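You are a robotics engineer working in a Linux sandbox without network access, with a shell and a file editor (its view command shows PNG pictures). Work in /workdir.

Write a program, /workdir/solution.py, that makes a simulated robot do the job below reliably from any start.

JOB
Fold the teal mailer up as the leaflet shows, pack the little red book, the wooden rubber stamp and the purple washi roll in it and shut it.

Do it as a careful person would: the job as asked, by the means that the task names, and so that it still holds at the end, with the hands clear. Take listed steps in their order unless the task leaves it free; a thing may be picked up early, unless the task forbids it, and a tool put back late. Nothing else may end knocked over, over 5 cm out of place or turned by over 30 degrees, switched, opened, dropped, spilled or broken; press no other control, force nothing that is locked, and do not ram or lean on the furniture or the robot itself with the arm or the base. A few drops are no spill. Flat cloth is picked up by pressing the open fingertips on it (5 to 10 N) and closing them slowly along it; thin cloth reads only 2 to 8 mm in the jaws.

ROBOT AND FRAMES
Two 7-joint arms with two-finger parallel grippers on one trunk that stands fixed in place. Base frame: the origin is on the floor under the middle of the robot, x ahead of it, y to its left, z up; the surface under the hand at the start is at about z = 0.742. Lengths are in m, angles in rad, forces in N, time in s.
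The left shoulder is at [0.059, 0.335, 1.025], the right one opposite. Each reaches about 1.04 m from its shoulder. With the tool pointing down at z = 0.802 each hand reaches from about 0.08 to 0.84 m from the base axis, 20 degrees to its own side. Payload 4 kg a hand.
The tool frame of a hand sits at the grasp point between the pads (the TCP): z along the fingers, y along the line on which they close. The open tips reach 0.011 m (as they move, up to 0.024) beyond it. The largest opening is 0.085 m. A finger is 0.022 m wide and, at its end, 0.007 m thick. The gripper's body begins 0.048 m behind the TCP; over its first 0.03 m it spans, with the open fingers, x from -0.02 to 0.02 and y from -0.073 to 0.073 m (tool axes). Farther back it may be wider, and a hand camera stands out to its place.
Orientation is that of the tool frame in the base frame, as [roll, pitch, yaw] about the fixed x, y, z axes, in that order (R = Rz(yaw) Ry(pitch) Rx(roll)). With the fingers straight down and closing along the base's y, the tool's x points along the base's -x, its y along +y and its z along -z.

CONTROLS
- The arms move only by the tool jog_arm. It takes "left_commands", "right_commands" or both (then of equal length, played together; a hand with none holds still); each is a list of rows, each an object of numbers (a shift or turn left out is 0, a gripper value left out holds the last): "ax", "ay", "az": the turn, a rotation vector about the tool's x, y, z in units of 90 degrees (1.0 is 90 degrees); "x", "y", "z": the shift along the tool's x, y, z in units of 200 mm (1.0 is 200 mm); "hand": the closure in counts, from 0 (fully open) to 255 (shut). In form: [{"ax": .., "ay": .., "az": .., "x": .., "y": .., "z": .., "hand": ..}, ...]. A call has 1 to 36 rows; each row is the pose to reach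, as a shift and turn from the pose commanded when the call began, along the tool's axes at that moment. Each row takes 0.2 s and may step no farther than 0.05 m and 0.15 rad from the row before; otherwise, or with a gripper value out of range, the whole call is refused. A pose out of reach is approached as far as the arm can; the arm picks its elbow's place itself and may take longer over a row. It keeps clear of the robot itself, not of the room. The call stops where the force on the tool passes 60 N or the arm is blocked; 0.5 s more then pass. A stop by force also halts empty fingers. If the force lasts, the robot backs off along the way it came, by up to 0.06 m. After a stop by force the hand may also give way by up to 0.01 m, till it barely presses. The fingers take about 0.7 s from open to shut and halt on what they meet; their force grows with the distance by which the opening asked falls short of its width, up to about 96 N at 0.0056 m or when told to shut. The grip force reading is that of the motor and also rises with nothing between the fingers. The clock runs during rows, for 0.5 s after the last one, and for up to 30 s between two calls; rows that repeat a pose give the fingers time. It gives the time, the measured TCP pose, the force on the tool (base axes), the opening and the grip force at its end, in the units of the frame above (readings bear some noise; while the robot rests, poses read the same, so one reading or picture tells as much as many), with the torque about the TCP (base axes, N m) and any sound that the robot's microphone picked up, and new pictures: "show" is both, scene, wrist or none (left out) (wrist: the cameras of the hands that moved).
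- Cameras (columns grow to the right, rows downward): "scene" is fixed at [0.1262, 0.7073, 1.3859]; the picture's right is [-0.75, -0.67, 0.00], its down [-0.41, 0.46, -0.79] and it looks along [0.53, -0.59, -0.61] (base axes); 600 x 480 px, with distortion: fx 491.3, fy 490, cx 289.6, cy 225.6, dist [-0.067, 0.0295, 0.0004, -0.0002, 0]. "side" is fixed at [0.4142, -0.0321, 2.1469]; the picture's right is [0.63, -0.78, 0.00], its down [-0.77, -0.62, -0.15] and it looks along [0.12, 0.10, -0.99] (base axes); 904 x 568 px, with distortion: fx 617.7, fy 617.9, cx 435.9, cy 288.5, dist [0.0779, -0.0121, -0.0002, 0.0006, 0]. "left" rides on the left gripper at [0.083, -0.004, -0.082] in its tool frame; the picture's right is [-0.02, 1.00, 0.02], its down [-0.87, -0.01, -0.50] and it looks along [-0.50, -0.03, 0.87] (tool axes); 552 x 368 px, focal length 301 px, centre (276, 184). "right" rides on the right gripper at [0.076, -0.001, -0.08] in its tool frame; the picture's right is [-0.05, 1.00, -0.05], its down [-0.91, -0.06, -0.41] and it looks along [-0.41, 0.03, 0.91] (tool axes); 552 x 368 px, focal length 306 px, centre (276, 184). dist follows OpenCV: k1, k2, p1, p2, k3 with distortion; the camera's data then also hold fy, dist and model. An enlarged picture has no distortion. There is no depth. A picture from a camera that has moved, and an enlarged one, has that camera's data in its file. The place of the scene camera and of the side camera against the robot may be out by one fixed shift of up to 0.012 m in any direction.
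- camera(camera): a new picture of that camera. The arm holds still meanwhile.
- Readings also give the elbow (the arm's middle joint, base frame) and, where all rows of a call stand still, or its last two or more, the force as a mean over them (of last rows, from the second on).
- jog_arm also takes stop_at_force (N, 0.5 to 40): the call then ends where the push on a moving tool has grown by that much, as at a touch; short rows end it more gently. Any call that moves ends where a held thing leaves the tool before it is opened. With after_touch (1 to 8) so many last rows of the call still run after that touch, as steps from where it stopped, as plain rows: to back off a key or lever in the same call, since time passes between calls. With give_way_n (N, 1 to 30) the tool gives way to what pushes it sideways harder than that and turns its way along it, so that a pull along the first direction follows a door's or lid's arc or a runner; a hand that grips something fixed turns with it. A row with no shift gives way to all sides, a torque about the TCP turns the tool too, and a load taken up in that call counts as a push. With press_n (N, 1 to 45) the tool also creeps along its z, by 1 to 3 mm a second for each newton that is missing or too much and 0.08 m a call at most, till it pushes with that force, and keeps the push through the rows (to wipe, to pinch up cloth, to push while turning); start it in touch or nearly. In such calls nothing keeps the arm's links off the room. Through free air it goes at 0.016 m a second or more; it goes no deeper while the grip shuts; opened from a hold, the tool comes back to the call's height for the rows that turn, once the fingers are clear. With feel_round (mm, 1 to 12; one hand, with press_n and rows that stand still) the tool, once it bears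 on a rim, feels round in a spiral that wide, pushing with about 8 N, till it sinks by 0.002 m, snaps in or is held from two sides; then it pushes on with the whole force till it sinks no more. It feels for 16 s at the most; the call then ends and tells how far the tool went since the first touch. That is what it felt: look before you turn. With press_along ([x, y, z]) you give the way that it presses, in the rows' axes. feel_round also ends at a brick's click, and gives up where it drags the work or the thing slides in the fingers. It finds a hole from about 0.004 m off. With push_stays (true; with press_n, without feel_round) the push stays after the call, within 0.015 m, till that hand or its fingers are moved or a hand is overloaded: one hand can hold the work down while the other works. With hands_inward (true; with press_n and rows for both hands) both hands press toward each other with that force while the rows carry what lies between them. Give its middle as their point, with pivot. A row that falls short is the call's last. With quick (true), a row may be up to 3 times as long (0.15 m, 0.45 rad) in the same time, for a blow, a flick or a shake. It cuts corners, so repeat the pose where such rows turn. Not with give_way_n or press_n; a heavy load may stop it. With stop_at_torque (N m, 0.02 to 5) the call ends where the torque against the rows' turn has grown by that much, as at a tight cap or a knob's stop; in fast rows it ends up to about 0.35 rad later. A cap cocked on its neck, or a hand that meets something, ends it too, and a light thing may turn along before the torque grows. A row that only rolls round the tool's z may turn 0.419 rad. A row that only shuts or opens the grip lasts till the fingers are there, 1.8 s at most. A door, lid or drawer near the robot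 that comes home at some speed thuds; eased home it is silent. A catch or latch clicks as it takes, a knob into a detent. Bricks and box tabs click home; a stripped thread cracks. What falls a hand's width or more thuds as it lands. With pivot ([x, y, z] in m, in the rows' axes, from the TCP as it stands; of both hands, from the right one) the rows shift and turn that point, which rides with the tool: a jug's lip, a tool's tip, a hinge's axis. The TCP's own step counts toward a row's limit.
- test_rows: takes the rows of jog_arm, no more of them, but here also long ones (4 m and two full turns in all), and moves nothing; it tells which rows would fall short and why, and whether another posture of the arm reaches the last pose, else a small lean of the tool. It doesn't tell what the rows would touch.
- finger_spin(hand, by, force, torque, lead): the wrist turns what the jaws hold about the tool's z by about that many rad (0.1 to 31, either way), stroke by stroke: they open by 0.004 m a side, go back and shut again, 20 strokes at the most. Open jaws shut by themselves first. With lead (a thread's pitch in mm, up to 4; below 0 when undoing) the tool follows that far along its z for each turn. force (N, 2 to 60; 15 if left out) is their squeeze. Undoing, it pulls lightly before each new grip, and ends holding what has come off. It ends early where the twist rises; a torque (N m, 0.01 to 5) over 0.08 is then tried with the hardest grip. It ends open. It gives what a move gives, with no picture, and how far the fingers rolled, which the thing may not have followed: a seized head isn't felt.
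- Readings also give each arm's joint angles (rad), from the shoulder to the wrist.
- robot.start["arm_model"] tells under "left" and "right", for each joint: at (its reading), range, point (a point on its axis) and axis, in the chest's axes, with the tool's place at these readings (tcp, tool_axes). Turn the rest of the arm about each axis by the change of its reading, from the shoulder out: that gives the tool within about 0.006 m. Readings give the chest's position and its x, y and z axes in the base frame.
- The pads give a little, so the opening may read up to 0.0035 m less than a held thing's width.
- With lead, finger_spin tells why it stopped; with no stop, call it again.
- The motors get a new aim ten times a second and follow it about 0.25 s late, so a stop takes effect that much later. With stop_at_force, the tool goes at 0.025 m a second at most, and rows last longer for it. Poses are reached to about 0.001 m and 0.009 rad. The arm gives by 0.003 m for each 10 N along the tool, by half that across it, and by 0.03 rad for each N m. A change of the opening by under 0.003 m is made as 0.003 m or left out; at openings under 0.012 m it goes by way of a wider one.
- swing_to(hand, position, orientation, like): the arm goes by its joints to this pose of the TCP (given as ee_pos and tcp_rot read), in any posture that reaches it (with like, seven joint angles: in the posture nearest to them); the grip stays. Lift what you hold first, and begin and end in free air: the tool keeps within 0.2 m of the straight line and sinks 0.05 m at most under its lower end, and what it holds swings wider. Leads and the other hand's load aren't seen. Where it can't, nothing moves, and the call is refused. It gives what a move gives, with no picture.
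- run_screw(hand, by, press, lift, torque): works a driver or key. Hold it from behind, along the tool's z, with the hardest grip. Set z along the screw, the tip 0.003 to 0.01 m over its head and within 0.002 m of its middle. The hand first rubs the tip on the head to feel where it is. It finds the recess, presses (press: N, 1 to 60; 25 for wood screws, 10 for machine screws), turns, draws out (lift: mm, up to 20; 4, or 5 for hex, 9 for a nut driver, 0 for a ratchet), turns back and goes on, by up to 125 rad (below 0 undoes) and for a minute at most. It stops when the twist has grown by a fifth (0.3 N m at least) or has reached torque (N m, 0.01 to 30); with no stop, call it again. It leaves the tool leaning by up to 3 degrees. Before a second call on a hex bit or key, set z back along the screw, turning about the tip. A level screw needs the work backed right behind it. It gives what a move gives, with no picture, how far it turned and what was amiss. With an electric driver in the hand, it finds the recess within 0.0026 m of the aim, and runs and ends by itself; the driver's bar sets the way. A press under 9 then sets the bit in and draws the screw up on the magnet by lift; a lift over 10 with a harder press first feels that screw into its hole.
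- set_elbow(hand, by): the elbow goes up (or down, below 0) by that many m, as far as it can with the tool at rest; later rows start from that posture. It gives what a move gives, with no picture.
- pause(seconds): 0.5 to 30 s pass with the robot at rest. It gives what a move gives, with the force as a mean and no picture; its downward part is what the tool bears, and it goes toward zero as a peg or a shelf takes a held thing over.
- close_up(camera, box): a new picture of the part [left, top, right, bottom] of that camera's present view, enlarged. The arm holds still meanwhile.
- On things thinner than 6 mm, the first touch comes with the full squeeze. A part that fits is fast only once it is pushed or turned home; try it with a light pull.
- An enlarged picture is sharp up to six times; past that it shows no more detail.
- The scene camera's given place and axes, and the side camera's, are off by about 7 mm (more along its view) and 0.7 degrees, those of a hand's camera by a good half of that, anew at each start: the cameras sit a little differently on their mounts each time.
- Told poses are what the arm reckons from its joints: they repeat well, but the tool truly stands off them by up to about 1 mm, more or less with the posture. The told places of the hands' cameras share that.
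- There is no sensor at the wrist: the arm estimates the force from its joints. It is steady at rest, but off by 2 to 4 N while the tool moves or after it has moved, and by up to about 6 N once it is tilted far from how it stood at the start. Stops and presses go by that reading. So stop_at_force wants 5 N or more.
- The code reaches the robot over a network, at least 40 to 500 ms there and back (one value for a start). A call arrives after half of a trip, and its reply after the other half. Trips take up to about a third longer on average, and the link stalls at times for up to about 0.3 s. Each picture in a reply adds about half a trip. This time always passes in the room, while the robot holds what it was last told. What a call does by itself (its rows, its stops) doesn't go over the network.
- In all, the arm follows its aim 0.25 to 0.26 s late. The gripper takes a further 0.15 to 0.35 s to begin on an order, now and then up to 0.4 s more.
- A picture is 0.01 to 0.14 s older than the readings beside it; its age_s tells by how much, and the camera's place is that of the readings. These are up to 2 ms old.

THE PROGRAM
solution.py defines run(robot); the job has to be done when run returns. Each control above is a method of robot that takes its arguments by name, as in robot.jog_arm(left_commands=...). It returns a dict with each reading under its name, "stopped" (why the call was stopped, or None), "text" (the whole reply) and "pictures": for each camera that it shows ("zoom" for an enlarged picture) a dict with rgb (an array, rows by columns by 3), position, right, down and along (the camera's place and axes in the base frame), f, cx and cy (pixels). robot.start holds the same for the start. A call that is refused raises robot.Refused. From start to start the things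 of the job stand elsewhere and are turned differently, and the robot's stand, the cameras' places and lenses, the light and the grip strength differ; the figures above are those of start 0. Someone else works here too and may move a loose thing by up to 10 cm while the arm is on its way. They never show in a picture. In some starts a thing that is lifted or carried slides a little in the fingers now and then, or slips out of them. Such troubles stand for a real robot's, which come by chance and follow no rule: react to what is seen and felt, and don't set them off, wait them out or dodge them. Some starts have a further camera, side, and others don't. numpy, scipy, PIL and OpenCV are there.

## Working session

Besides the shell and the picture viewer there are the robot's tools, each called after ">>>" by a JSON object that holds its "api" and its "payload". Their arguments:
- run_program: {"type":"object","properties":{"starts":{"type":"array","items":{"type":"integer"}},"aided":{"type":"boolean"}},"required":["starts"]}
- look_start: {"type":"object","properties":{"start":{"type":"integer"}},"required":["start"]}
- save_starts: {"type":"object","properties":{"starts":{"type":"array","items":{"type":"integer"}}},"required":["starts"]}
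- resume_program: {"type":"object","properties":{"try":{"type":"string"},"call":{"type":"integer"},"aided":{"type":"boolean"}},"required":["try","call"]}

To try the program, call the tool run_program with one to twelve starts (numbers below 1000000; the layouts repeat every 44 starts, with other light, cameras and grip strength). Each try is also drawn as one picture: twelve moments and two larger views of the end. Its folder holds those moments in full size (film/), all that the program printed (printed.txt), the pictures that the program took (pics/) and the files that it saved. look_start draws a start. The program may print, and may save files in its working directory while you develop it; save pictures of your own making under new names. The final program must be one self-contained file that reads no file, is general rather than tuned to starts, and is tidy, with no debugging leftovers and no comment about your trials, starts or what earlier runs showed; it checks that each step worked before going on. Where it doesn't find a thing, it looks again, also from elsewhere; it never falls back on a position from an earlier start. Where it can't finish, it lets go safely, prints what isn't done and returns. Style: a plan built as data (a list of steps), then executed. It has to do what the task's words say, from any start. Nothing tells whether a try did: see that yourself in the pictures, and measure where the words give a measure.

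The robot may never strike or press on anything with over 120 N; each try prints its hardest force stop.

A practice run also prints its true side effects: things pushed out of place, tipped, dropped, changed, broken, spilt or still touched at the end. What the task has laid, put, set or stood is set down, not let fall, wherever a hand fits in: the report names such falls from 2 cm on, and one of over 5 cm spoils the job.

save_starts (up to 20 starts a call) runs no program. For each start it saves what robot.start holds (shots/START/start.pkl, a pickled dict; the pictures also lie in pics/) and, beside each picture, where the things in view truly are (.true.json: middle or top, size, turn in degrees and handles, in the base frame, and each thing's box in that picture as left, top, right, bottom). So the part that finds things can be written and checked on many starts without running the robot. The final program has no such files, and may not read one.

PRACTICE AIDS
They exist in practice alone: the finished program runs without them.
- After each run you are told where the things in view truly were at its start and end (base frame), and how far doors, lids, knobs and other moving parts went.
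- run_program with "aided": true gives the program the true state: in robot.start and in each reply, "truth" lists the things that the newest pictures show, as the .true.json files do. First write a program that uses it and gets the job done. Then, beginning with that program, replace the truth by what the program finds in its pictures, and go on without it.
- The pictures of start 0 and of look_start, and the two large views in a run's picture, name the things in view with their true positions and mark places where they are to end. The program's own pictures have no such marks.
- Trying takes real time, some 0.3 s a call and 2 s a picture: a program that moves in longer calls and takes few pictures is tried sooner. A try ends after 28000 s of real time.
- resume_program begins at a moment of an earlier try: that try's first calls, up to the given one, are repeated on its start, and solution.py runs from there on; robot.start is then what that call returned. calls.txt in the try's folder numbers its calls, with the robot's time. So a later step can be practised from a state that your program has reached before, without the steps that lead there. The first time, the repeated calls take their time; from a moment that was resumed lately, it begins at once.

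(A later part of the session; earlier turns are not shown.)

>>> {"api": "run_program", "payload": {"starts": [16,2,10,18,17,5], "aided": true}}

```text
start 16: the program ran to its end; ended at 236 s after 113 calls; force stops 0; side effects: none; picture: runs/025_start16/film.png
truly, at the start (base frame, m): teal mailer middle [0.496, 0.224, 0.745], turned -95.0 degrees; little red book middle [0.649, -0.167, 0.757], turned -172.0 degrees; teal mailer inside top [0.5, 0.224, 0.746], turned -95.0 degrees; wooden rubber stamp middle [0.567, -0.193, 0.758], turned 50.0 degrees; purple washi roll middle [0.487, -0.179, 0.758], turned -75.0 degrees; order board middle [0.565, -0.174, 0.75], turned -80.0 degrees; teal mailer front wall middle [0.402, 0.233, 0.745], turned to 0.0 degrees (shut 90.0, open 0.0); teal mailer back wall middle [0.592, 0.216, 0.745], turned to -0.0 degrees (shut 90.0, open 0.0); teal mailer left outer wall middle [0.509, 0.359, 0.745], turned to -0.0 degrees (shut 90.0, open 0.0); teal mailer left front ear middle [0.414, 0.354, 0.745], turned to -0.0 degrees (shut 90.0, open 0.0); teal mailer right outer wall middle [0.484, 0.09, 0.745], turned to -0.0 degrees (shut 90.0, open 0.0); teal mailer left back ear middle [0.601, 0.337, 0.745], turned to 0.0 degrees (shut 90.0, open 0.0); teal mailer right front ear middle [0.392, 0.112, 0.745], turned to -0.0 degrees (shut 90.0, open 0.0); teal mailer right back ear middle [0.579, 0.095, 0.745], turned to 0.0 degrees (shut 90.0, open 0.0); teal mailer left wall top middle [0.512, 0.399, 0.745], turned to 0.0 degrees (shut 90.0, open 0.0); folded red t-shirt middle [0.673, -0.367, 0.773]
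truly, at the end (base frame, m): teal mailer middle [0.478, 0.223, 0.745], turned -69.0 degrees; little red book middle [0.649, -0.167, 0.757], turned -172.0 degrees; teal mailer inside top [0.482, 0.224, 0.746], turned -69.0 degrees; wooden rubber stamp middle [0.567, -0.193, 0.758], turned 50.0 degrees; purple washi roll middle [0.487, -0.179, 0.758], turned -75.0 degrees; teal mailer left inner wall middle [0.402, 0.423, 0.745], turned to -0.0 degrees (shut 90.0, open 0.0); teal mailer left wall top middle [0.416, 0.386, 0.745], turned to 0.5 degrees (shut 90.0, open 0.0); teal mailer front wall middle [0.419, 0.2, 0.781], turned to 82.3 degrees (shut 90.0, open 0.0); teal mailer back wall middle [0.538, 0.245, 0.781], turned to 82.3 degrees (shut 90.0, open 0.0); teal mailer left outer wall middle [0.43, 0.349, 0.745], turned to 0.0 degrees (shut 90.0, open 0.0); teal mailer left front ear middle [0.411, 0.293, 0.783], turned to 101.4 degrees (shut 90.0, open 0.0); teal mailer right outer wall middle [0.526, 0.097, 0.745], turned to 0.0 degrees (shut 90.0, open 0.0); teal mailer right front ear middle [0.442, 0.087, 0.777], turned to -45.0 degrees (shut 90.0, open 0.0); teal mailer right back ear middle [0.596, 0.146, 0.777], turned to -44.6 degrees (shut 90.0, open 0.0); teal mailer left back ear middle [0.482, 0.32, 0.783], turned to 101.2 degrees (shut 90.0, open 0.0); teal mailer lid middle [0.559, 0.253, 0.872], turned to -9.9 degrees (shut 90.0, open 0.0)
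truly, parts that move: teal mailer front wall turns from 90 (shut) to 0 (open) degrees: 0 at the start, 0 to 161.4 on the way, 82.3 at the end; teal mailer back wall turns from 90 (shut) to 0 (open) degrees: -0 at the start, -0 to 162.9 on the way, 82.3 at the end; teal mailer left outer wall turns from 90 (shut) to 0 (open) degrees: -0 at the start, -0 to 0.1 on the way, 0 at the end; teal mailer left front ear turns from 90 (shut) to 0 (open) degrees: -0 at the start, -78.4 to 172 on the way, 101.4 at the end; teal mailer right outer wall turns from 90 (shut) to 0 (open) degrees: -0 at the start, -0 to 0.2 on the way, 0 at the end; teal mailer left back ear turns from 90 (shut) to 0 (open) degrees: 0 at the start, -78.8 to 171.5 on the way, 101.2 at the end; teal mailer right front ear turns from 90 (shut) to 0 (open) degrees: -0 at the start, -78.4 to -0 on the way, -45 at the end; teal mailer right back ear turns from 90 (shut) to 0 (open) degrees: 0 at the start, -78.8 to 0 on the way, -44.6 at the end
EXC

start 2: the program ran to its end; ended at 176 s after 90 calls; force stops 0; side effects: none; picture: runs/025_start2/film.png
truly, at the start (base frame, m): teal mailer middle [0.419, 0.356, 0.742], turned -47.0 degrees; little red book middle [0.657, -0.078, 0.754], turned -87.0 degrees; teal mailer inside top [0.422, 0.359, 0.744], turned -47.0 degrees; wooden rubber stamp middle [0.58, -0.057, 0.755], turned -4.0 degrees; purple washi roll middle [0.468, -0.072, 0.755], turned 87.0 degrees; order board middle [0.568, -0.068, 0.747], turned -87.0 degrees; folded red t-shirt middle [0.663, -0.259, 0.77]; folded red t-shirt middle [0.668, -0.252, 0.75]; teal mailer back wall middle [0.489, 0.422, 0.742], turned to -0.0 degrees (shut 90.0, open 0.0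); teal mailer lid middle [0.558, 0.485, 0.742], turned to -0.0 degrees (shut 90.0, open 0.0); teal mailer left back ear middle [0.405, 0.509, 0.742], turned to 0.0 degrees (shut 90.0, open 0.0); teal mailer left lid wing middle [0.48, 0.569, 0.742], turned to 0.0 degrees (shut 90.0, open 0.0); teal mailer left outer wall middle [0.327, 0.455, 0.742], turned to -0.0 degrees (shut 90.0, open 0.0); teal mailer right back ear middle [0.571, 0.331, 0.742], turned to 0.0 degrees (shut 90.0, open 0.0); teal mailer right lid wing middle [0.636, 0.401, 0.742], turned to 0.0 degrees (shut 90.0, open 0.0); teal mailer tuck flap middle [0.624, 0.547, 0.742], turned to -0.0 degrees (shut 90.0, open 0.0)
truly, at the end (base frame, m): teal mailer middle [0.423, 0.294, 0.742], turned -68.0 degrees; little red book middle [0.657, -0.078, 0.754], turned -87.0 degrees; teal mailer inside top [0.426, 0.296, 0.744], turned -68.0 degrees; wooden rubber stamp middle [0.58, -0.057, 0.755], turned -4.0 degrees; purple washi roll middle [0.468, -0.072, 0.755], turned 87.0 degrees; teal mailer right wall top middle [0.487, 0.132, 0.742], turned to -0.1 degrees (shut 90.0, open 0.0); teal mailer right outer wall middle [0.473, 0.169, 0.742], turned to 0.0 degrees (shut 90.0, open 0.0); teal mailer right inner wall middle [0.502, 0.095, 0.742], turned to 0.2 degrees (shut 90.0, open 0.0); teal mailer right back ear middle [0.531, 0.215, 0.78], turned to -44.6 degrees (shut 90.0, open 0.0); teal mailer right front ear middle [0.388, 0.158, 0.774], turned to -44.3 degrees (shut 90.0, open 0.0); teal mailer tuck flap middle [0.466, 0.312, 0.962], turned to 0.9 degrees (shut 90.0, open 0.0); teal mailer right lid wing middle [0.508, 0.205, 0.871], turned to 1.5 degrees (shut 90.0, open 0.0); teal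 mailer lid middle [0.466, 0.312, 0.872], turned to -10.2 degrees (shut 90.0, open 0.0); teal mailer back wall middle [0.472, 0.314, 0.778], turned to 99.8 degrees (shut 90.0, open 0.0); teal mailer front wall middle [0.363, 0.27, 0.778], turned to 82.2 degrees (shut 90.0, open 0.0); teal mailer left lid wing middle [0.424, 0.418, 0.871], turned to -0.0 degrees (shut 90.0, open 0.0)
truly, parts that move: teal mailer back wall turns from 90 (shut) to 0 (open) degrees: -0 at the start, -0 to 163.1 on the way, 99.8 at the end; teal mailer lid turns from 90 (shut) to 0 (open) degrees: -0 at the start, -26.4 to 7.5 on the way, -10.2 at the end; teal mailer left back ear turns from 90 (shut) to 0 (open) degrees: 0 at the start, -78.8 to 0 on the way, -78.8 at the end; teal mailer left lid wing turns from 90 (shut) to 0 (open) degrees: 0 at the start, 0 to 4.1 on the way, -0 at the end; teal mailer left outer wall turns from 90 (shut) to 0 (open) degrees: -0 at the start, -0 to -0 on the way, 0 at the end; teal mailer right back ear turns from 90 (shut) to 0 (open) degrees: 0 at the start, -78.8 to 0 on the way, -44.6 at the end; teal mailer right lid wing turns from 90 (shut) to 0 (open) degrees: 0 at the start, -1.1 to 1.7 on the way, 1.5 at the end; teal mailer tuck flap turns from 90 (shut) to 0 (open) degrees: -0 at the start, -0 to 0.9 on the way, 0.9 at the end
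EXC

start 10: the program ran to its end; ended at 282 s after 139 calls; force stops 0; side effects: mailer is still touched; picture: runs/025_start10/film.png
truly, at the start (base frame, m): teal mailer middle [0.549, 0.338, 0.745], turned -120.0 degrees; little red book middle [0.617, -0.069, 0.757], turned 22.0 degrees; teal mailer inside top [0.553, 0.336, 0.747], turned -120.0 degrees; wooden rubber stamp middle [0.54, -0.074, 0.758], turned -66.0 degrees; purple washi roll middle [0.43, -0.046, 0.758], turned -7.0 degrees; order board middle [0.533, -0.063, 0.751], turned -89.0 degrees; folded red t-shirt middle [0.732, -0.263, 0.774]; teal mailer right front ear middle [0.407, 0.279, 0.745], turned to -0.0 degrees (shut 90.0, open 0.0); teal mailer front wall middle [0.467, 0.385, 0.745], turned to 0.0 degrees (shut 90.0, open 0.0); folded red t-shirt middle [0.736, -0.255, 0.754]; teal mailer right outer wall middle [0.482, 0.221, 0.745], turned to -0.0 degrees (shut 90.0, open 0.0); teal mailer right wall top middle [0.462, 0.186, 0.745], turned to 0.0 degrees (shut 90.0, open 0.0); teal mailer right inner wall middle [0.443, 0.152, 0.745], turned to 0.0 degrees (shut 90.0, open 0.0); teal mailer left front ear middle [0.528, 0.49, 0.745], turned to -0.0 degrees (shut 90.0, open 0.0); teal mailer right back ear middle [0.571, 0.186, 0.745], turned to 0.0 degrees (shut 90.0, open 0.0); teal mailer back wall middle [0.632, 0.29, 0.745], turned to -0.0 degrees (shut 90.0, open 0.0)
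truly, at the end (base frame, m): teal mailer middle [0.446, 0.289, 0.745], turned -71.0 degrees; little red book middle [0.617, -0.069, 0.757], turned 22.0 degrees; teal mailer inside top [0.45, 0.291, 0.747], turned -71.0 degrees; wooden rubber stamp middle [0.54, -0.074, 0.758], turned -66.0 degrees; purple washi roll middle [0.43, -0.046, 0.758], turned -7.0 degrees; teal mailer right inner wall middle [0.516, 0.087, 0.745], turned to 0.2 degrees (shut 90.0, open 0.0); teal mailer right wall top middle [0.504, 0.124, 0.745], turned to -0.1 degrees (shut 90.0, open 0.0); teal mailer front wall middle [0.383, 0.267, 0.781], turned to 78.1 degrees (shut 90.0, open 0.0); teal mailer left front ear middle [0.378, 0.362, 0.785], turned to 97.7 degrees (shut 90.0, open 0.0); teal mailer left back ear middle [0.456, 0.388, 0.786], turned to 100.8 degrees (shut 90.0, open 0.0); teal mailer right outer wall middle [0.49, 0.162, 0.745], turned to 0.0 degrees (shut 90.0, open 0.0); teal mailer back wall middle [0.51, 0.311, 0.781], turned to 76.4 degrees (shut 90.0, open 0.0); teal mailer left outer wall middle [0.402, 0.417, 0.745], turned to 0.0 degrees (shut 90.0, open 0.0); teal mailer right front ear middle [0.437, 0.191, 0.785], turned to 100.6 degrees (shut 90.0, open 0.0); teal mailer right back ear middle [0.516, 0.216, 0.786], turned to 97.4 degrees (shut 90.0, open 0.0); teal mailer left wall top middle [0.389, 0.454, 0.745], turned to 0.2 degrees (shut 90.0, open 0.0)
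truly, parts that move: teal mailer right front ear turns from 90 (shut) to 0 (open) degrees: -0 at the start, -77.3 to 172 on the way, 100.6 at the end; teal mailer front wall turns from 90 (shut) to 0 (open) degrees: 0 at the start, 0 to 161 on the way, 78.1 at the end; teal mailer right outer wall turns from 90 (shut) to 0 (open) degrees: -0 at the start, -0 to -0 on the way, 0 at the end; teal mailer right wall top turns from 90 (shut) to 0 (open) degrees: 0 at the start, -0.1 to 0 on the way, -0.1 at the end; teal mailer right inner wall turns from 90 (shut) to 0 (open) degrees: 0 at the start, 0 to 0.2 on the way, 0.2 at the end; teal mailer left front ear turns from 90 (shut) to 0 (open) degrees: -0 at the start, -77.3 to 172 on the way, 97.7 at the end; teal mailer right back ear turns from 90 (shut) to 0 (open) degrees: 0 at the start, -78.8 to 165.8 on the way, 97.4 at the end; teal mailer back wall turns from 90 (shut) to 0 (open) degrees: -0 at the start, -0 to 163 on the way, 76.4 at the end

start 18: the program ran to its end; ended at 153 s after 85 calls; force stops 0; side effects: none; picture: runs/025_start18/film.png
truly, at the start (base frame, m): teal mailer middle [0.576, 0.203, 0.75], turned -114.0 degrees; little red book middle [0.661, -0.212, 0.762], turned -91.0 degrees; teal mailer inside top [0.579, 0.201, 0.751], turned -114.0 degrees; wooden rubber stamp middle [0.589, -0.181, 0.763], turned 118.0 degrees; purple washi roll middle [0.515, -0.177, 0.762], turned -175.0 degrees; order board middle [0.587, -0.19, 0.756], turned -94.0 degrees; teal mailer front wall middle [0.488, 0.241, 0.75], turned to 0.0 degrees (shut 90.0, open 0.0); teal mailer right front ear middle [0.441, 0.13, 0.75], turned to -0.0 degrees (shut 90.0, open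 0.0); teal mailer left front ear middle [0.538, 0.352, 0.75], turned to -0.0 degrees (shut 90.0, open 0.0); teal mailer right inner wall middle [0.489, 0.007, 0.75], turned to 0.0 degrees (shut 90.0, open 0.0); teal mailer right outer wall middle [0.521, 0.079, 0.75], turned to -0.0 degrees (shut 90.0, open 0.0); teal mailer left outer wall middle [0.63, 0.327, 0.75], turned to -0.0 degrees (shut 90.0, open 0.0); teal mailer back wall middle [0.663, 0.164, 0.75], turned to -0.0 degrees (shut 90.0, open 0.0); teal mailer right wall top middle [0.505, 0.043, 0.75], turned to 0.0 degrees (shut 90.0, open 0.0); teal mailer right back ear middle [0.613, 0.054, 0.75], turned to 0.0 degrees (shut 90.0, open 0.0); teal mailer left wall top middle [0.646, 0.363, 0.75], turned to 0.0 degrees (shut 90.0, open 0.0)
truly, at the end (base frame, m): teal mailer middle [0.518, 0.221, 0.75], turned -70.0 degrees; little red book middle [0.661, -0.212, 0.762], turned -91.0 degrees; teal mailer inside top [0.522, 0.222, 0.751], turned -70.0 degrees; wooden rubber stamp middle [0.589, -0.181, 0.763], turned 118.0 degrees; purple washi roll middle [0.515, -0.177, 0.762], turned -175.0 degrees; teal mailer right wall top middle [0.578, 0.056, 0.75], turned to -0.2 degrees (shut 90.0, open 0.0); teal mailer right outer wall middle [0.564, 0.094, 0.75], turned to 0.0 degrees (shut 90.0, open 0.0); teal mailer right inner wall middle [0.591, 0.019, 0.75], turned to 0.3 degrees (shut 90.0, open 0.0); teal mailer right back ear middle [0.625, 0.138, 0.787], turned to -44.5 degrees (shut 90.0, open 0.0); teal mailer right front ear middle [0.48, 0.086, 0.782], turned to -44.4 degrees (shut 90.0, open 0.0); teal mailer tuck flap middle [0.564, 0.237, 0.97], turned to 0.8 degrees (shut 90.0, open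 0.0); teal mailer right lid wing middle [0.603, 0.13, 0.879], turned to -0.0 degrees (shut 90.0, open 0.0); teal mailer lid middle [0.564, 0.237, 0.879], turned to -8.9 degrees (shut 90.0, open 0.0); teal mailer back wall middle [0.569, 0.239, 0.786], turned to 98.6 degrees (shut 90.0, open 0.0); teal mailer front wall middle [0.458, 0.199, 0.786], turned to 82.2 degrees (shut 90.0, open 0.0); teal mailer left lid wing middle [0.525, 0.345, 0.879], turned to -0.0 degrees (shut 90.0, open 0.0)
truly, parts that move: teal mailer front wall turns from 90 (shut) to 0 (open) degrees: 0 at the start, 0 to 161.3 on the way, 82.2 at the end; teal mailer right front ear turns from 90 (shut) to 0 (open) degrees: -0 at the start, -78.3 to -0 on the way, -44.4 at the end; teal mailer left front ear turns from 90 (shut) to 0 (open) degrees: -0 at the start, -78.3 to -0 on the way, -44.4 at the end; teal mailer right inner wall turns from 90 (shut) to 0 (open) degrees: 0 at the start, 0 to 0.6 on the way, 0.3 at the end; teal mailer right outer wall turns from 90 (shut) to 0 (open) degrees: -0 at the start, -0 to -0 on the way, 0 at the end; teal mailer left outer wall turns from 90 (shut) to 0 (open) degrees: -0 at the start, -0 to -0 on the way, 0 at the end; teal mailer back wall turns from 90 (shut) to 0 (open) degrees: -0 at the start, -0 to 162.7 on the way, 98.6 at the end; teal mailer right wall top turns from 90 (shut) to 0 (open) degrees: 0 at the start, -0.4 to 0 on the way, -0.2 at the end
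EXC

start 17: the program ran to its end; ended at 39 s after 16 calls; force stops 0; side effects: none; picture: runs/025_start17/film.png
truly, at the start (base frame, m): teal mailer middle [0.342, 0.246, 0.737], turned -99.0 degrees; little red book middle [0.489, -0.152, 0.749], turned -51.0 degrees; teal mailer inside top [0.346, 0.246, 0.738], turned -99.0 degrees; wooden rubber stamp middle [0.403, -0.179, 0.75], turned 101.0 degrees; purple washi roll middle [0.338, -0.152, 0.75], turned 165.0 degrees; teal mailer back wall middle [0.437, 0.232, 0.737], turned to -0.0 degrees (shut 90.0, open 0.0); teal mailer lid middle [0.529, 0.218, 0.737], turned to -0.0 degrees (shut 90.0, open 0.0); teal mailer left back ear middle [0.453, 0.353, 0.737], turned to 0.0 degrees (shut 90.0, open 0.0); teal mailer left lid wing middle [0.546, 0.331, 0.737], turned to 0.0 degrees (shut 90.0, open 0.0); order board middle [0.407, -0.154, 0.742], turned -88.0 degrees; teal mailer left outer wall middle [0.362, 0.38, 0.737], turned to -0.0 degrees (shut 90.0, open 0.0); teal mailer tuck flap middle [0.618, 0.205, 0.737], turned to -0.0 degrees (shut 90.0, open 0.0); teal mailer right back ear middle [0.417, 0.112, 0.737], turned to 0.0 degrees (shut 90.0, open 0.0); teal mailer right lid wing middle [0.512, 0.105, 0.737], turned to 0.0 degrees (shut 90.0, open 0.0); teal mailer left wall top middle [0.368, 0.419, 0.737], turned to 0.0 degrees (shut 90.0, open 0.0); teal mailer right inner wall middle [0.31, 0.035, 0.737], turned to 0.0 degrees (shut 90.0, open 0.0)
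truly, at the end (base frame, m): teal mailer middle [0.422, 0.239, 0.737], turned -70.0 degrees; little red book middle [0.489, -0.152, 0.749], turned -51.0 degrees; teal mailer inside top [0.426, 0.24, 0.738], turned -70.0 degrees; wooden rubber stamp middle [0.403, -0.179, 0.75], turned 101.0 degrees; purple washi roll middle [0.338, -0.152, 0.75], turned 165.0 degrees; teal mailer left back ear middle [0.47, 0.385, 0.737], turned to -0.0 degrees (shut 90.0, open 0.0); teal mailer right front ear middle [0.375, 0.092, 0.737], turned to 0.0 degrees (shut 90.0, open 0.0); teal mailer right wall top middle [0.482, 0.074, 0.737], turned to 0.0 degrees (shut 90.0, open 0.0); teal mailer left wall top middle [0.363, 0.403, 0.737], turned to 0.0 degrees (shut 90.0, open 0.0); teal mailer left outer wall middle [0.377, 0.366, 0.737], turned to 0.0 degrees (shut 90.0, open 0.0); teal mailer right outer wall middle [0.468, 0.112, 0.737], turned to -0.0 degrees (shut 90.0, open 0.0); teal mailer right inner wall middle [0.495, 0.037, 0.737], turned to 0.0 degrees (shut 90.0, open 0.0); teal mailer left inner wall middle [0.35, 0.44, 0.737], turned to 0.0 degrees (shut 90.0, open 0.0); teal mailer left lid wing middle [0.562, 0.411, 0.737], turned to 0.0 degrees (shut 90.0, open 0.0); teal mailer back wall middle [0.512, 0.271, 0.737], turned to 0.0 degrees (shut 90.0, open 0.0); teal mailer left front ear middle [0.293, 0.321, 0.737], turned to -0.0 degrees (shut 90.0, open 0.0)
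truly, parts that move: teal mailer back wall turns from 90 (shut) to 0 (open) degrees: -0 at the start, -0 to -0 on the way, 0 at the end; teal mailer lid turns from 90 (shut) to 0 (open) degrees: -0 at the start, -0 to -0 on the way, -0 at the end; teal mailer left back ear turns from 90 (shut) to 0 (open) degrees: 0 at the start, 0 to 0 on the way, -0 at the end; teal mailer left lid wing turns from 90 (shut) to 0 (open) degrees: 0 at the start, 0 to 0 on the way, 0 at the end; teal mailer left outer wall turns from 90 (shut) to 0 (open) degrees: -0 at the start, -0 to -0 on the way, 0 at the end; teal mailer tuck flap turns from 90 (shut) to 0 (open) degrees: -0 at the start, -0 to -0 on the way, -0 at the end; teal mailer right back ear turns from 90 (shut) to 0 (open) degrees: 0 at the start, 0 to 0 on the way, 0 at the end; teal mailer right lid wing turns from 90 (shut) to 0 (open) degrees: 0 at the start, 0 to 0 on the way, 0 at the end
EXC

start 5: the program ran to its end; ended at 26 s after 15 calls; force stops 0; side effects: none; picture: runs/025_start5/film.png
truly, at the start (base frame, m): teal mailer middle [0.394, 0.298, 0.747], turned -110.0 degrees; little red book middle [0.528, -0.17, 0.759], turned 85.0 degrees; teal mailer inside top [0.398, 0.297, 0.748], turned -110.0 degrees; wooden rubber stamp middle [0.442, -0.129, 0.76], turned 106.0 degrees; purple washi roll middle [0.344, -0.139, 0.759], turned 135.0 degrees; teal mailer back wall middle [0.484, 0.265, 0.747], turned to -0.0 degrees (shut 90.0, open 0.0); order board middle [0.445, -0.152, 0.752], turned -93.0 degrees; teal mailer lid middle [0.572, 0.233, 0.747], turned to -0.0 degrees (shut 90.0, open 0.0); teal mailer left back ear middle [0.524, 0.38, 0.747], turned to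 0.0 degrees (shut 90.0, open 0.0); teal mailer right back ear middle [0.441, 0.152, 0.747], turned to 0.0 degrees (shut 90.0, open 0.0); teal mailer left outer wall middle [0.44, 0.425, 0.747], turned to -0.0 degrees (shut 90.0, open 0.0); teal mailer left lid wing middle [0.611, 0.34, 0.747], turned to 0.0 degrees (shut 90.0, open 0.0); teal mailer right outer wall middle [0.348, 0.171, 0.747], turned to -0.0 degrees (shut 90.0, open 0.0); teal mailer right lid wing middle [0.532, 0.126, 0.747], turned to 0.0 degrees (shut 90.0, open 0.0); teal mailer front wall middle [0.304, 0.331, 0.747], turned to 0.0 degrees (shut 90.0, open 0.0); teal mailer left wall top middle [0.454, 0.462, 0.747], turned to 0.0 degrees (shut 90.0, open 0.0)
truly, at the end (base frame, m): teal mailer middle [0.423, 0.238, 0.747], turned -70.0 degrees; little red book middle [0.528, -0.17, 0.759], turned 85.0 degrees; teal mailer inside top [0.427, 0.239, 0.749], turned -70.0 degrees; wooden rubber stamp middle [0.442, -0.129, 0.76], turned 106.0 degrees; purple washi roll middle [0.344, -0.139, 0.759], turned 135.0 degrees; teal mailer left back ear middle [0.47, 0.384, 0.747], turned to -0.0 degrees (shut 90.0, open 0.0); teal mailer right front ear middle [0.376, 0.092, 0.747], turned to 0.0 degrees (shut 90.0, open 0.0); teal mailer right wall top middle [0.483, 0.074, 0.747], turned to 0.0 degrees (shut 90.0, open 0.0); teal mailer left wall top middle [0.364, 0.402, 0.747], turned to 0.1 degrees (shut 90.0, open 0.0); teal mailer left outer wall middle [0.377, 0.365, 0.747], turned to -0.0 degrees (shut 90.0, open 0.0); teal mailer right outer wall middle [0.469, 0.111, 0.747], turned to 0.0 degrees (shut 90.0, open 0.0); teal mailer right inner wall middle [0.496, 0.037, 0.747], turned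 to 0.1 degrees (shut 90.0, open 0.0); teal mailer left inner wall middle [0.35, 0.439, 0.747], turned to 0.0 degrees (shut 90.0, open 0.0); teal mailer left lid wing middle [0.562, 0.41, 0.747], turned to 0.0 degrees (shut 90.0, open 0.0); teal mailer back wall middle [0.513, 0.271, 0.747], turned to 0.0 degrees (shut 90.0, open 0.0); teal mailer left front ear middle [0.293, 0.32, 0.747], turned to 0.0 degrees (shut 90.0, open 0.0)
truly, parts that move: teal mailer back wall turns from 90 (shut) to 0 (open) degrees: -0 at the start, -0 to -0 on the way, 0 at the end; teal mailer lid turns from 90 (shut) to 0 (open) degrees: -0 at the start, -0 to -0 on the way, -0 at the end; teal mailer left back ear turns from 90 (shut) to 0 (open) degrees: 0 at the start, 0 to 0 on the way, -0 at the end; teal mailer right back ear turns from 90 (shut) to 0 (open) degrees: 0 at the start, 0 to 0 on the way, 0 at the end; teal mailer left outer wall turns from 90 (shut) to 0 (open) degrees: -0 at the start, -0 to 0.1 on the way, -0 at the end; teal mailer left lid wing turns from 90 (shut) to 0 (open) degrees: 0 at the start, 0 to 0 on the way, 0 at the end; teal mailer right outer wall turns from 90 (shut) to 0 (open) degrees: -0 at the start, -0 to -0 on the way, 0 at the end; teal mailer right lid wing turns from 90 (shut) to 0 (open) degrees: 0 at the start, 0 to 0 on the way, 0 at the end
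EXC
```

```bash
cd /workdir; dev/l all
```

```text
# 025_start10
0(549.0 337.5 -29.9) 
6(-58.2 -87.4 49.6) 
11(0.1 -0.3 -0.1) 
20(7.6 1.1 0.7) front=25
30(0.7 -2.6 2.3) front=161 lfe=-77 rfe=-77
34(0.0 0.0 0.0) front=96 lfe=-44 rfe=-44
43(-1.2 2.4 -0.1) front=96 lfe=-44 rfe=-44
50(0.1 0.2 0.1) front=96 back=9 lid=-2 lfe=-44 rfe=-44
55(-0.4 1.2 1.2) front=96 back=92 lid=8 lfe=-44 lw=4 rfe=-44
59(0.0 0.0 0.0) front=96 back=44 lfe=-44 rfe=-44
67(-1.8 -2.0 0.4) front=96 back=43 lfe=-44? rfe=-44
83(-2.3 0.6 0.8) front=82 back=163 lid=-26 lfe=-44? lbe=-79 rfe=-44 rbe=-79
87(1.1 0.6 0.1) front=82 back=127 lid=-10 lfe=-44? lbe=-79? rfe=-44 rbe=-44 rw=2
96(-10.3 2.4 -7.2) front=82 back=97 lid=-10 lfe=-44? lbe=-44 rfe=-44 rbe=-44 rw=2?
101(-0.9 0.5 1.1) front=82 back=82 lid=-10 lfe=-44 lbe=172 rfe=-44 rbe=-44 rw=2?
105(0.0 0.0 0.0) front=82 back=82 lid=-10 lfe=-44 lbe=101 rfe=-44 rbe=-44 rw=2?
110(2.0 0.4 -0.2) front=82 back=82 lid=-10 lfe=172 lbe=101 rfe=-44 rbe=-44 rw=2?
114(0.0 0.0 0.0) front=82 back=82 lid=-10 lfe=101 lbe=101 rfe=-44 rbe=-44 rw=2?
121(-6.3 -3.1 0.0) front=82 back=82 lid=-10 lfe=98 lbe=101 rfe=-44? rbe=-44
126(0.1 0.4 -0.2) front=82 back=76 lid=-10 lfe=98 lbe=101 rfe=-44 rbe=166
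130(0.0 0.0 0.0) front=82 back=76 lid=-10? lfe=98 lbe=101 rfe=-44 rbe=98
135(2.8 0.9 0.5) front=78 back=76 lid=-10 lfe=98 lbe=101 rfe=172 rbe=97
139(0.0 0.0 0.0) front=78 back=76 lid=-10? lfe=98 lbe=101 rfe=101 rbe=97
# 025_start16
0(496.4 224.2 -5.1) 
5(-20.2 -4.2 24.1) 
11(0.0 -0.0 -0.0) 
18(3.2 -0.5 0.6) front=25
28(1.6 -1.0 1.3) front=161 lfe=-78 rfe=-78
32(0.0 0.0 0.0) front=97 lfe=-45 rfe=-45
41(-0.4 2.3 -0.2) front=96 lfe=-45 rfe=-45
48(0.2 -0.1 0.2) front=96 back=9 lid=-2 lfe=-45 rfe=-45
53(0.1 0.2 0.1) front=96 back=94 lid=7 lfe=-45 lw=4 rfe=-45
57(0.0 0.0 0.0) front=96 back=45 lfe=-45 rfe=-45
65(-1.4 -0.8 -0.0) front=96 back=45 lfe=-45? rfe=-45
81(-1.0 0.0 0.4) front=82 back=163 lid=-26 lfe=-45? lbe=-79 rfe=-45 rbe=-79
85(0.0 0.0 0.0) front=82 back=99 lid=-9 lfe=-45? lbe=-79? rfe=-45 rbe=-45
94(0.8 0.1 -0.3) front=82 back=98 lid=-9 lfe=-45? lbe=-45 rfe=-45 rbe=-45
99(-0.7 0.9 1.1) front=82 back=82 lid=-10 lfe=-45 lbe=171 rfe=-45 rbe=-45
103(0.3 0.1 -0.1) front=82 back=82 lid=-10 lfe=-45 lbe=101 rfe=-45 rbe=-45
108(4.0 -0.3 -1.3) front=82 back=82 lid=-10 lfe=172 lbe=101 rfe=-45 rbe=-45
112(0.0 0.0 0.0) front=82 back=82 lid=-10 lfe=101 lbe=101 rfe=-45 rbe=-45
   ! stopped in row 4 (right hand): the held thing left the tool
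    raise Failed("a move fell short: " + str(self.reading["stopped"] or "out of reach"))
<run_path>.Failed: a move fell short: stopped in row 4 (right hand): the held thing left the tool; the commanded pose is now the measured one
# 025_start17
0(341.9 246.7 -8.8) 
6(73.0 12.7 27.7) 
11(3.3 -6.2 0.7) 
16(-0.3 -4.7 0.3) 
    raise Failed("the blank would not turn")
<run_path>.Failed: the blank would not turn
# 025_start18
0(575.8 203.0 -23.8) 
5(-62.1 -10.1 42.9) 
11(0.0 -0.0 -0.0) 
19(3.5 -0.2 0.2) front=26
29(0.5 -0.4 0.2) front=161 lfe=-78 rfe=-78
33(0.0 0.0 0.0) front=96 lfe=-44 rfe=-44
41(-0.2 0.5 -0.1) front=96 lfe=-44 rfe=-44
48(0.1 0.4 -0.0) front=96 back=9 lid=-2 lfe=-44 rfe=-44
53(0.3 0.3 0.4) front=96 back=93 lid=8 lfe=-44 lw=4 rfe=-44
57(0.0 0.0 0.0) front=96 back=43 lfe=-44 rfe=-44
66(0.8 -0.3 0.1) front=96 back=43 lfe=-44? rfe=-44
80(-0.2 0.3 0.2) front=82 back=163 lid=-26 lfe=-44? lbe=-79 rfe=-44 rbe=-79
84(-0.4 0.2 -0.1) front=82 back=99 lid=-9 lfe=-44? lbe=-79? rfe=-44 rbe=-44
   ! stopped in row 3 (right hand): the held thing left the tool
    raise Failed("a move fell short: " + str(self.reading["stopped"] or "out of reach"))
<run_path>.Failed: a move fell short: stopped in row 3 (right hand): the held thing left the tool; the commanded pose is now the measured one
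# 025_start2
0(418.8 356.6 42.9) 
6(-40.5 -42.4 -22.0) 
11(0.2 -5.3 -0.6) 
16(0.1 0.1 0.0) 
24(4.0 0.4 0.8) front=25
34(0.6 -0.7 0.7) front=161 lfe=-78 rfe=-78
38(0.0 0.0 0.0) front=96 lfe=-44 rfe=-44
47(0.6 2.1 0.1) front=96 lfe=-44 rfe=-44
54(0.1 0.2 0.1) front=96 back=9 lid=-2 lfe=-44 rfe=-44
59(0.1 0.8 -0.1) front=96 back=93 lid=7 lfe=-44 lw=4 rfe=-44
63(0.0 0.0 0.0) front=96 back=44 lfe=-44 rfe=-44
71(-1.2 -2.5 0.2) front=96 back=44 lfe=-44? rfe=-44
85(-1.2 0.7 0.3) front=82 back=163 lid=-26 lfe=-44? lbe=-79 rfe=-44 rbe=-79
89(0.1 0.2 0.1) front=82 back=127 lid=-10 lfe=-44? lbe=-79? rfe=-44 rbe=-45 rw=2
   ! stopped in row 3 (right hand): the held thing left the tool
    raise Failed("a move fell short: " + str(self.reading["stopped"] or "out of reach"))
<run_path>.Failed: a move fell short: stopped in row 3 (right hand): the held thing left the tool; the commanded pose is now the measured one
# 025_start5
0(393.6 298.0 -20.0) 
5(34.4 -31.5 38.0) 
10(1.7 -13.6 1.4) 
15(0.0 -6.8 0.5) 
    raise Failed("the blank would not turn")
<run_path>.Failed: the blank would not turn
```

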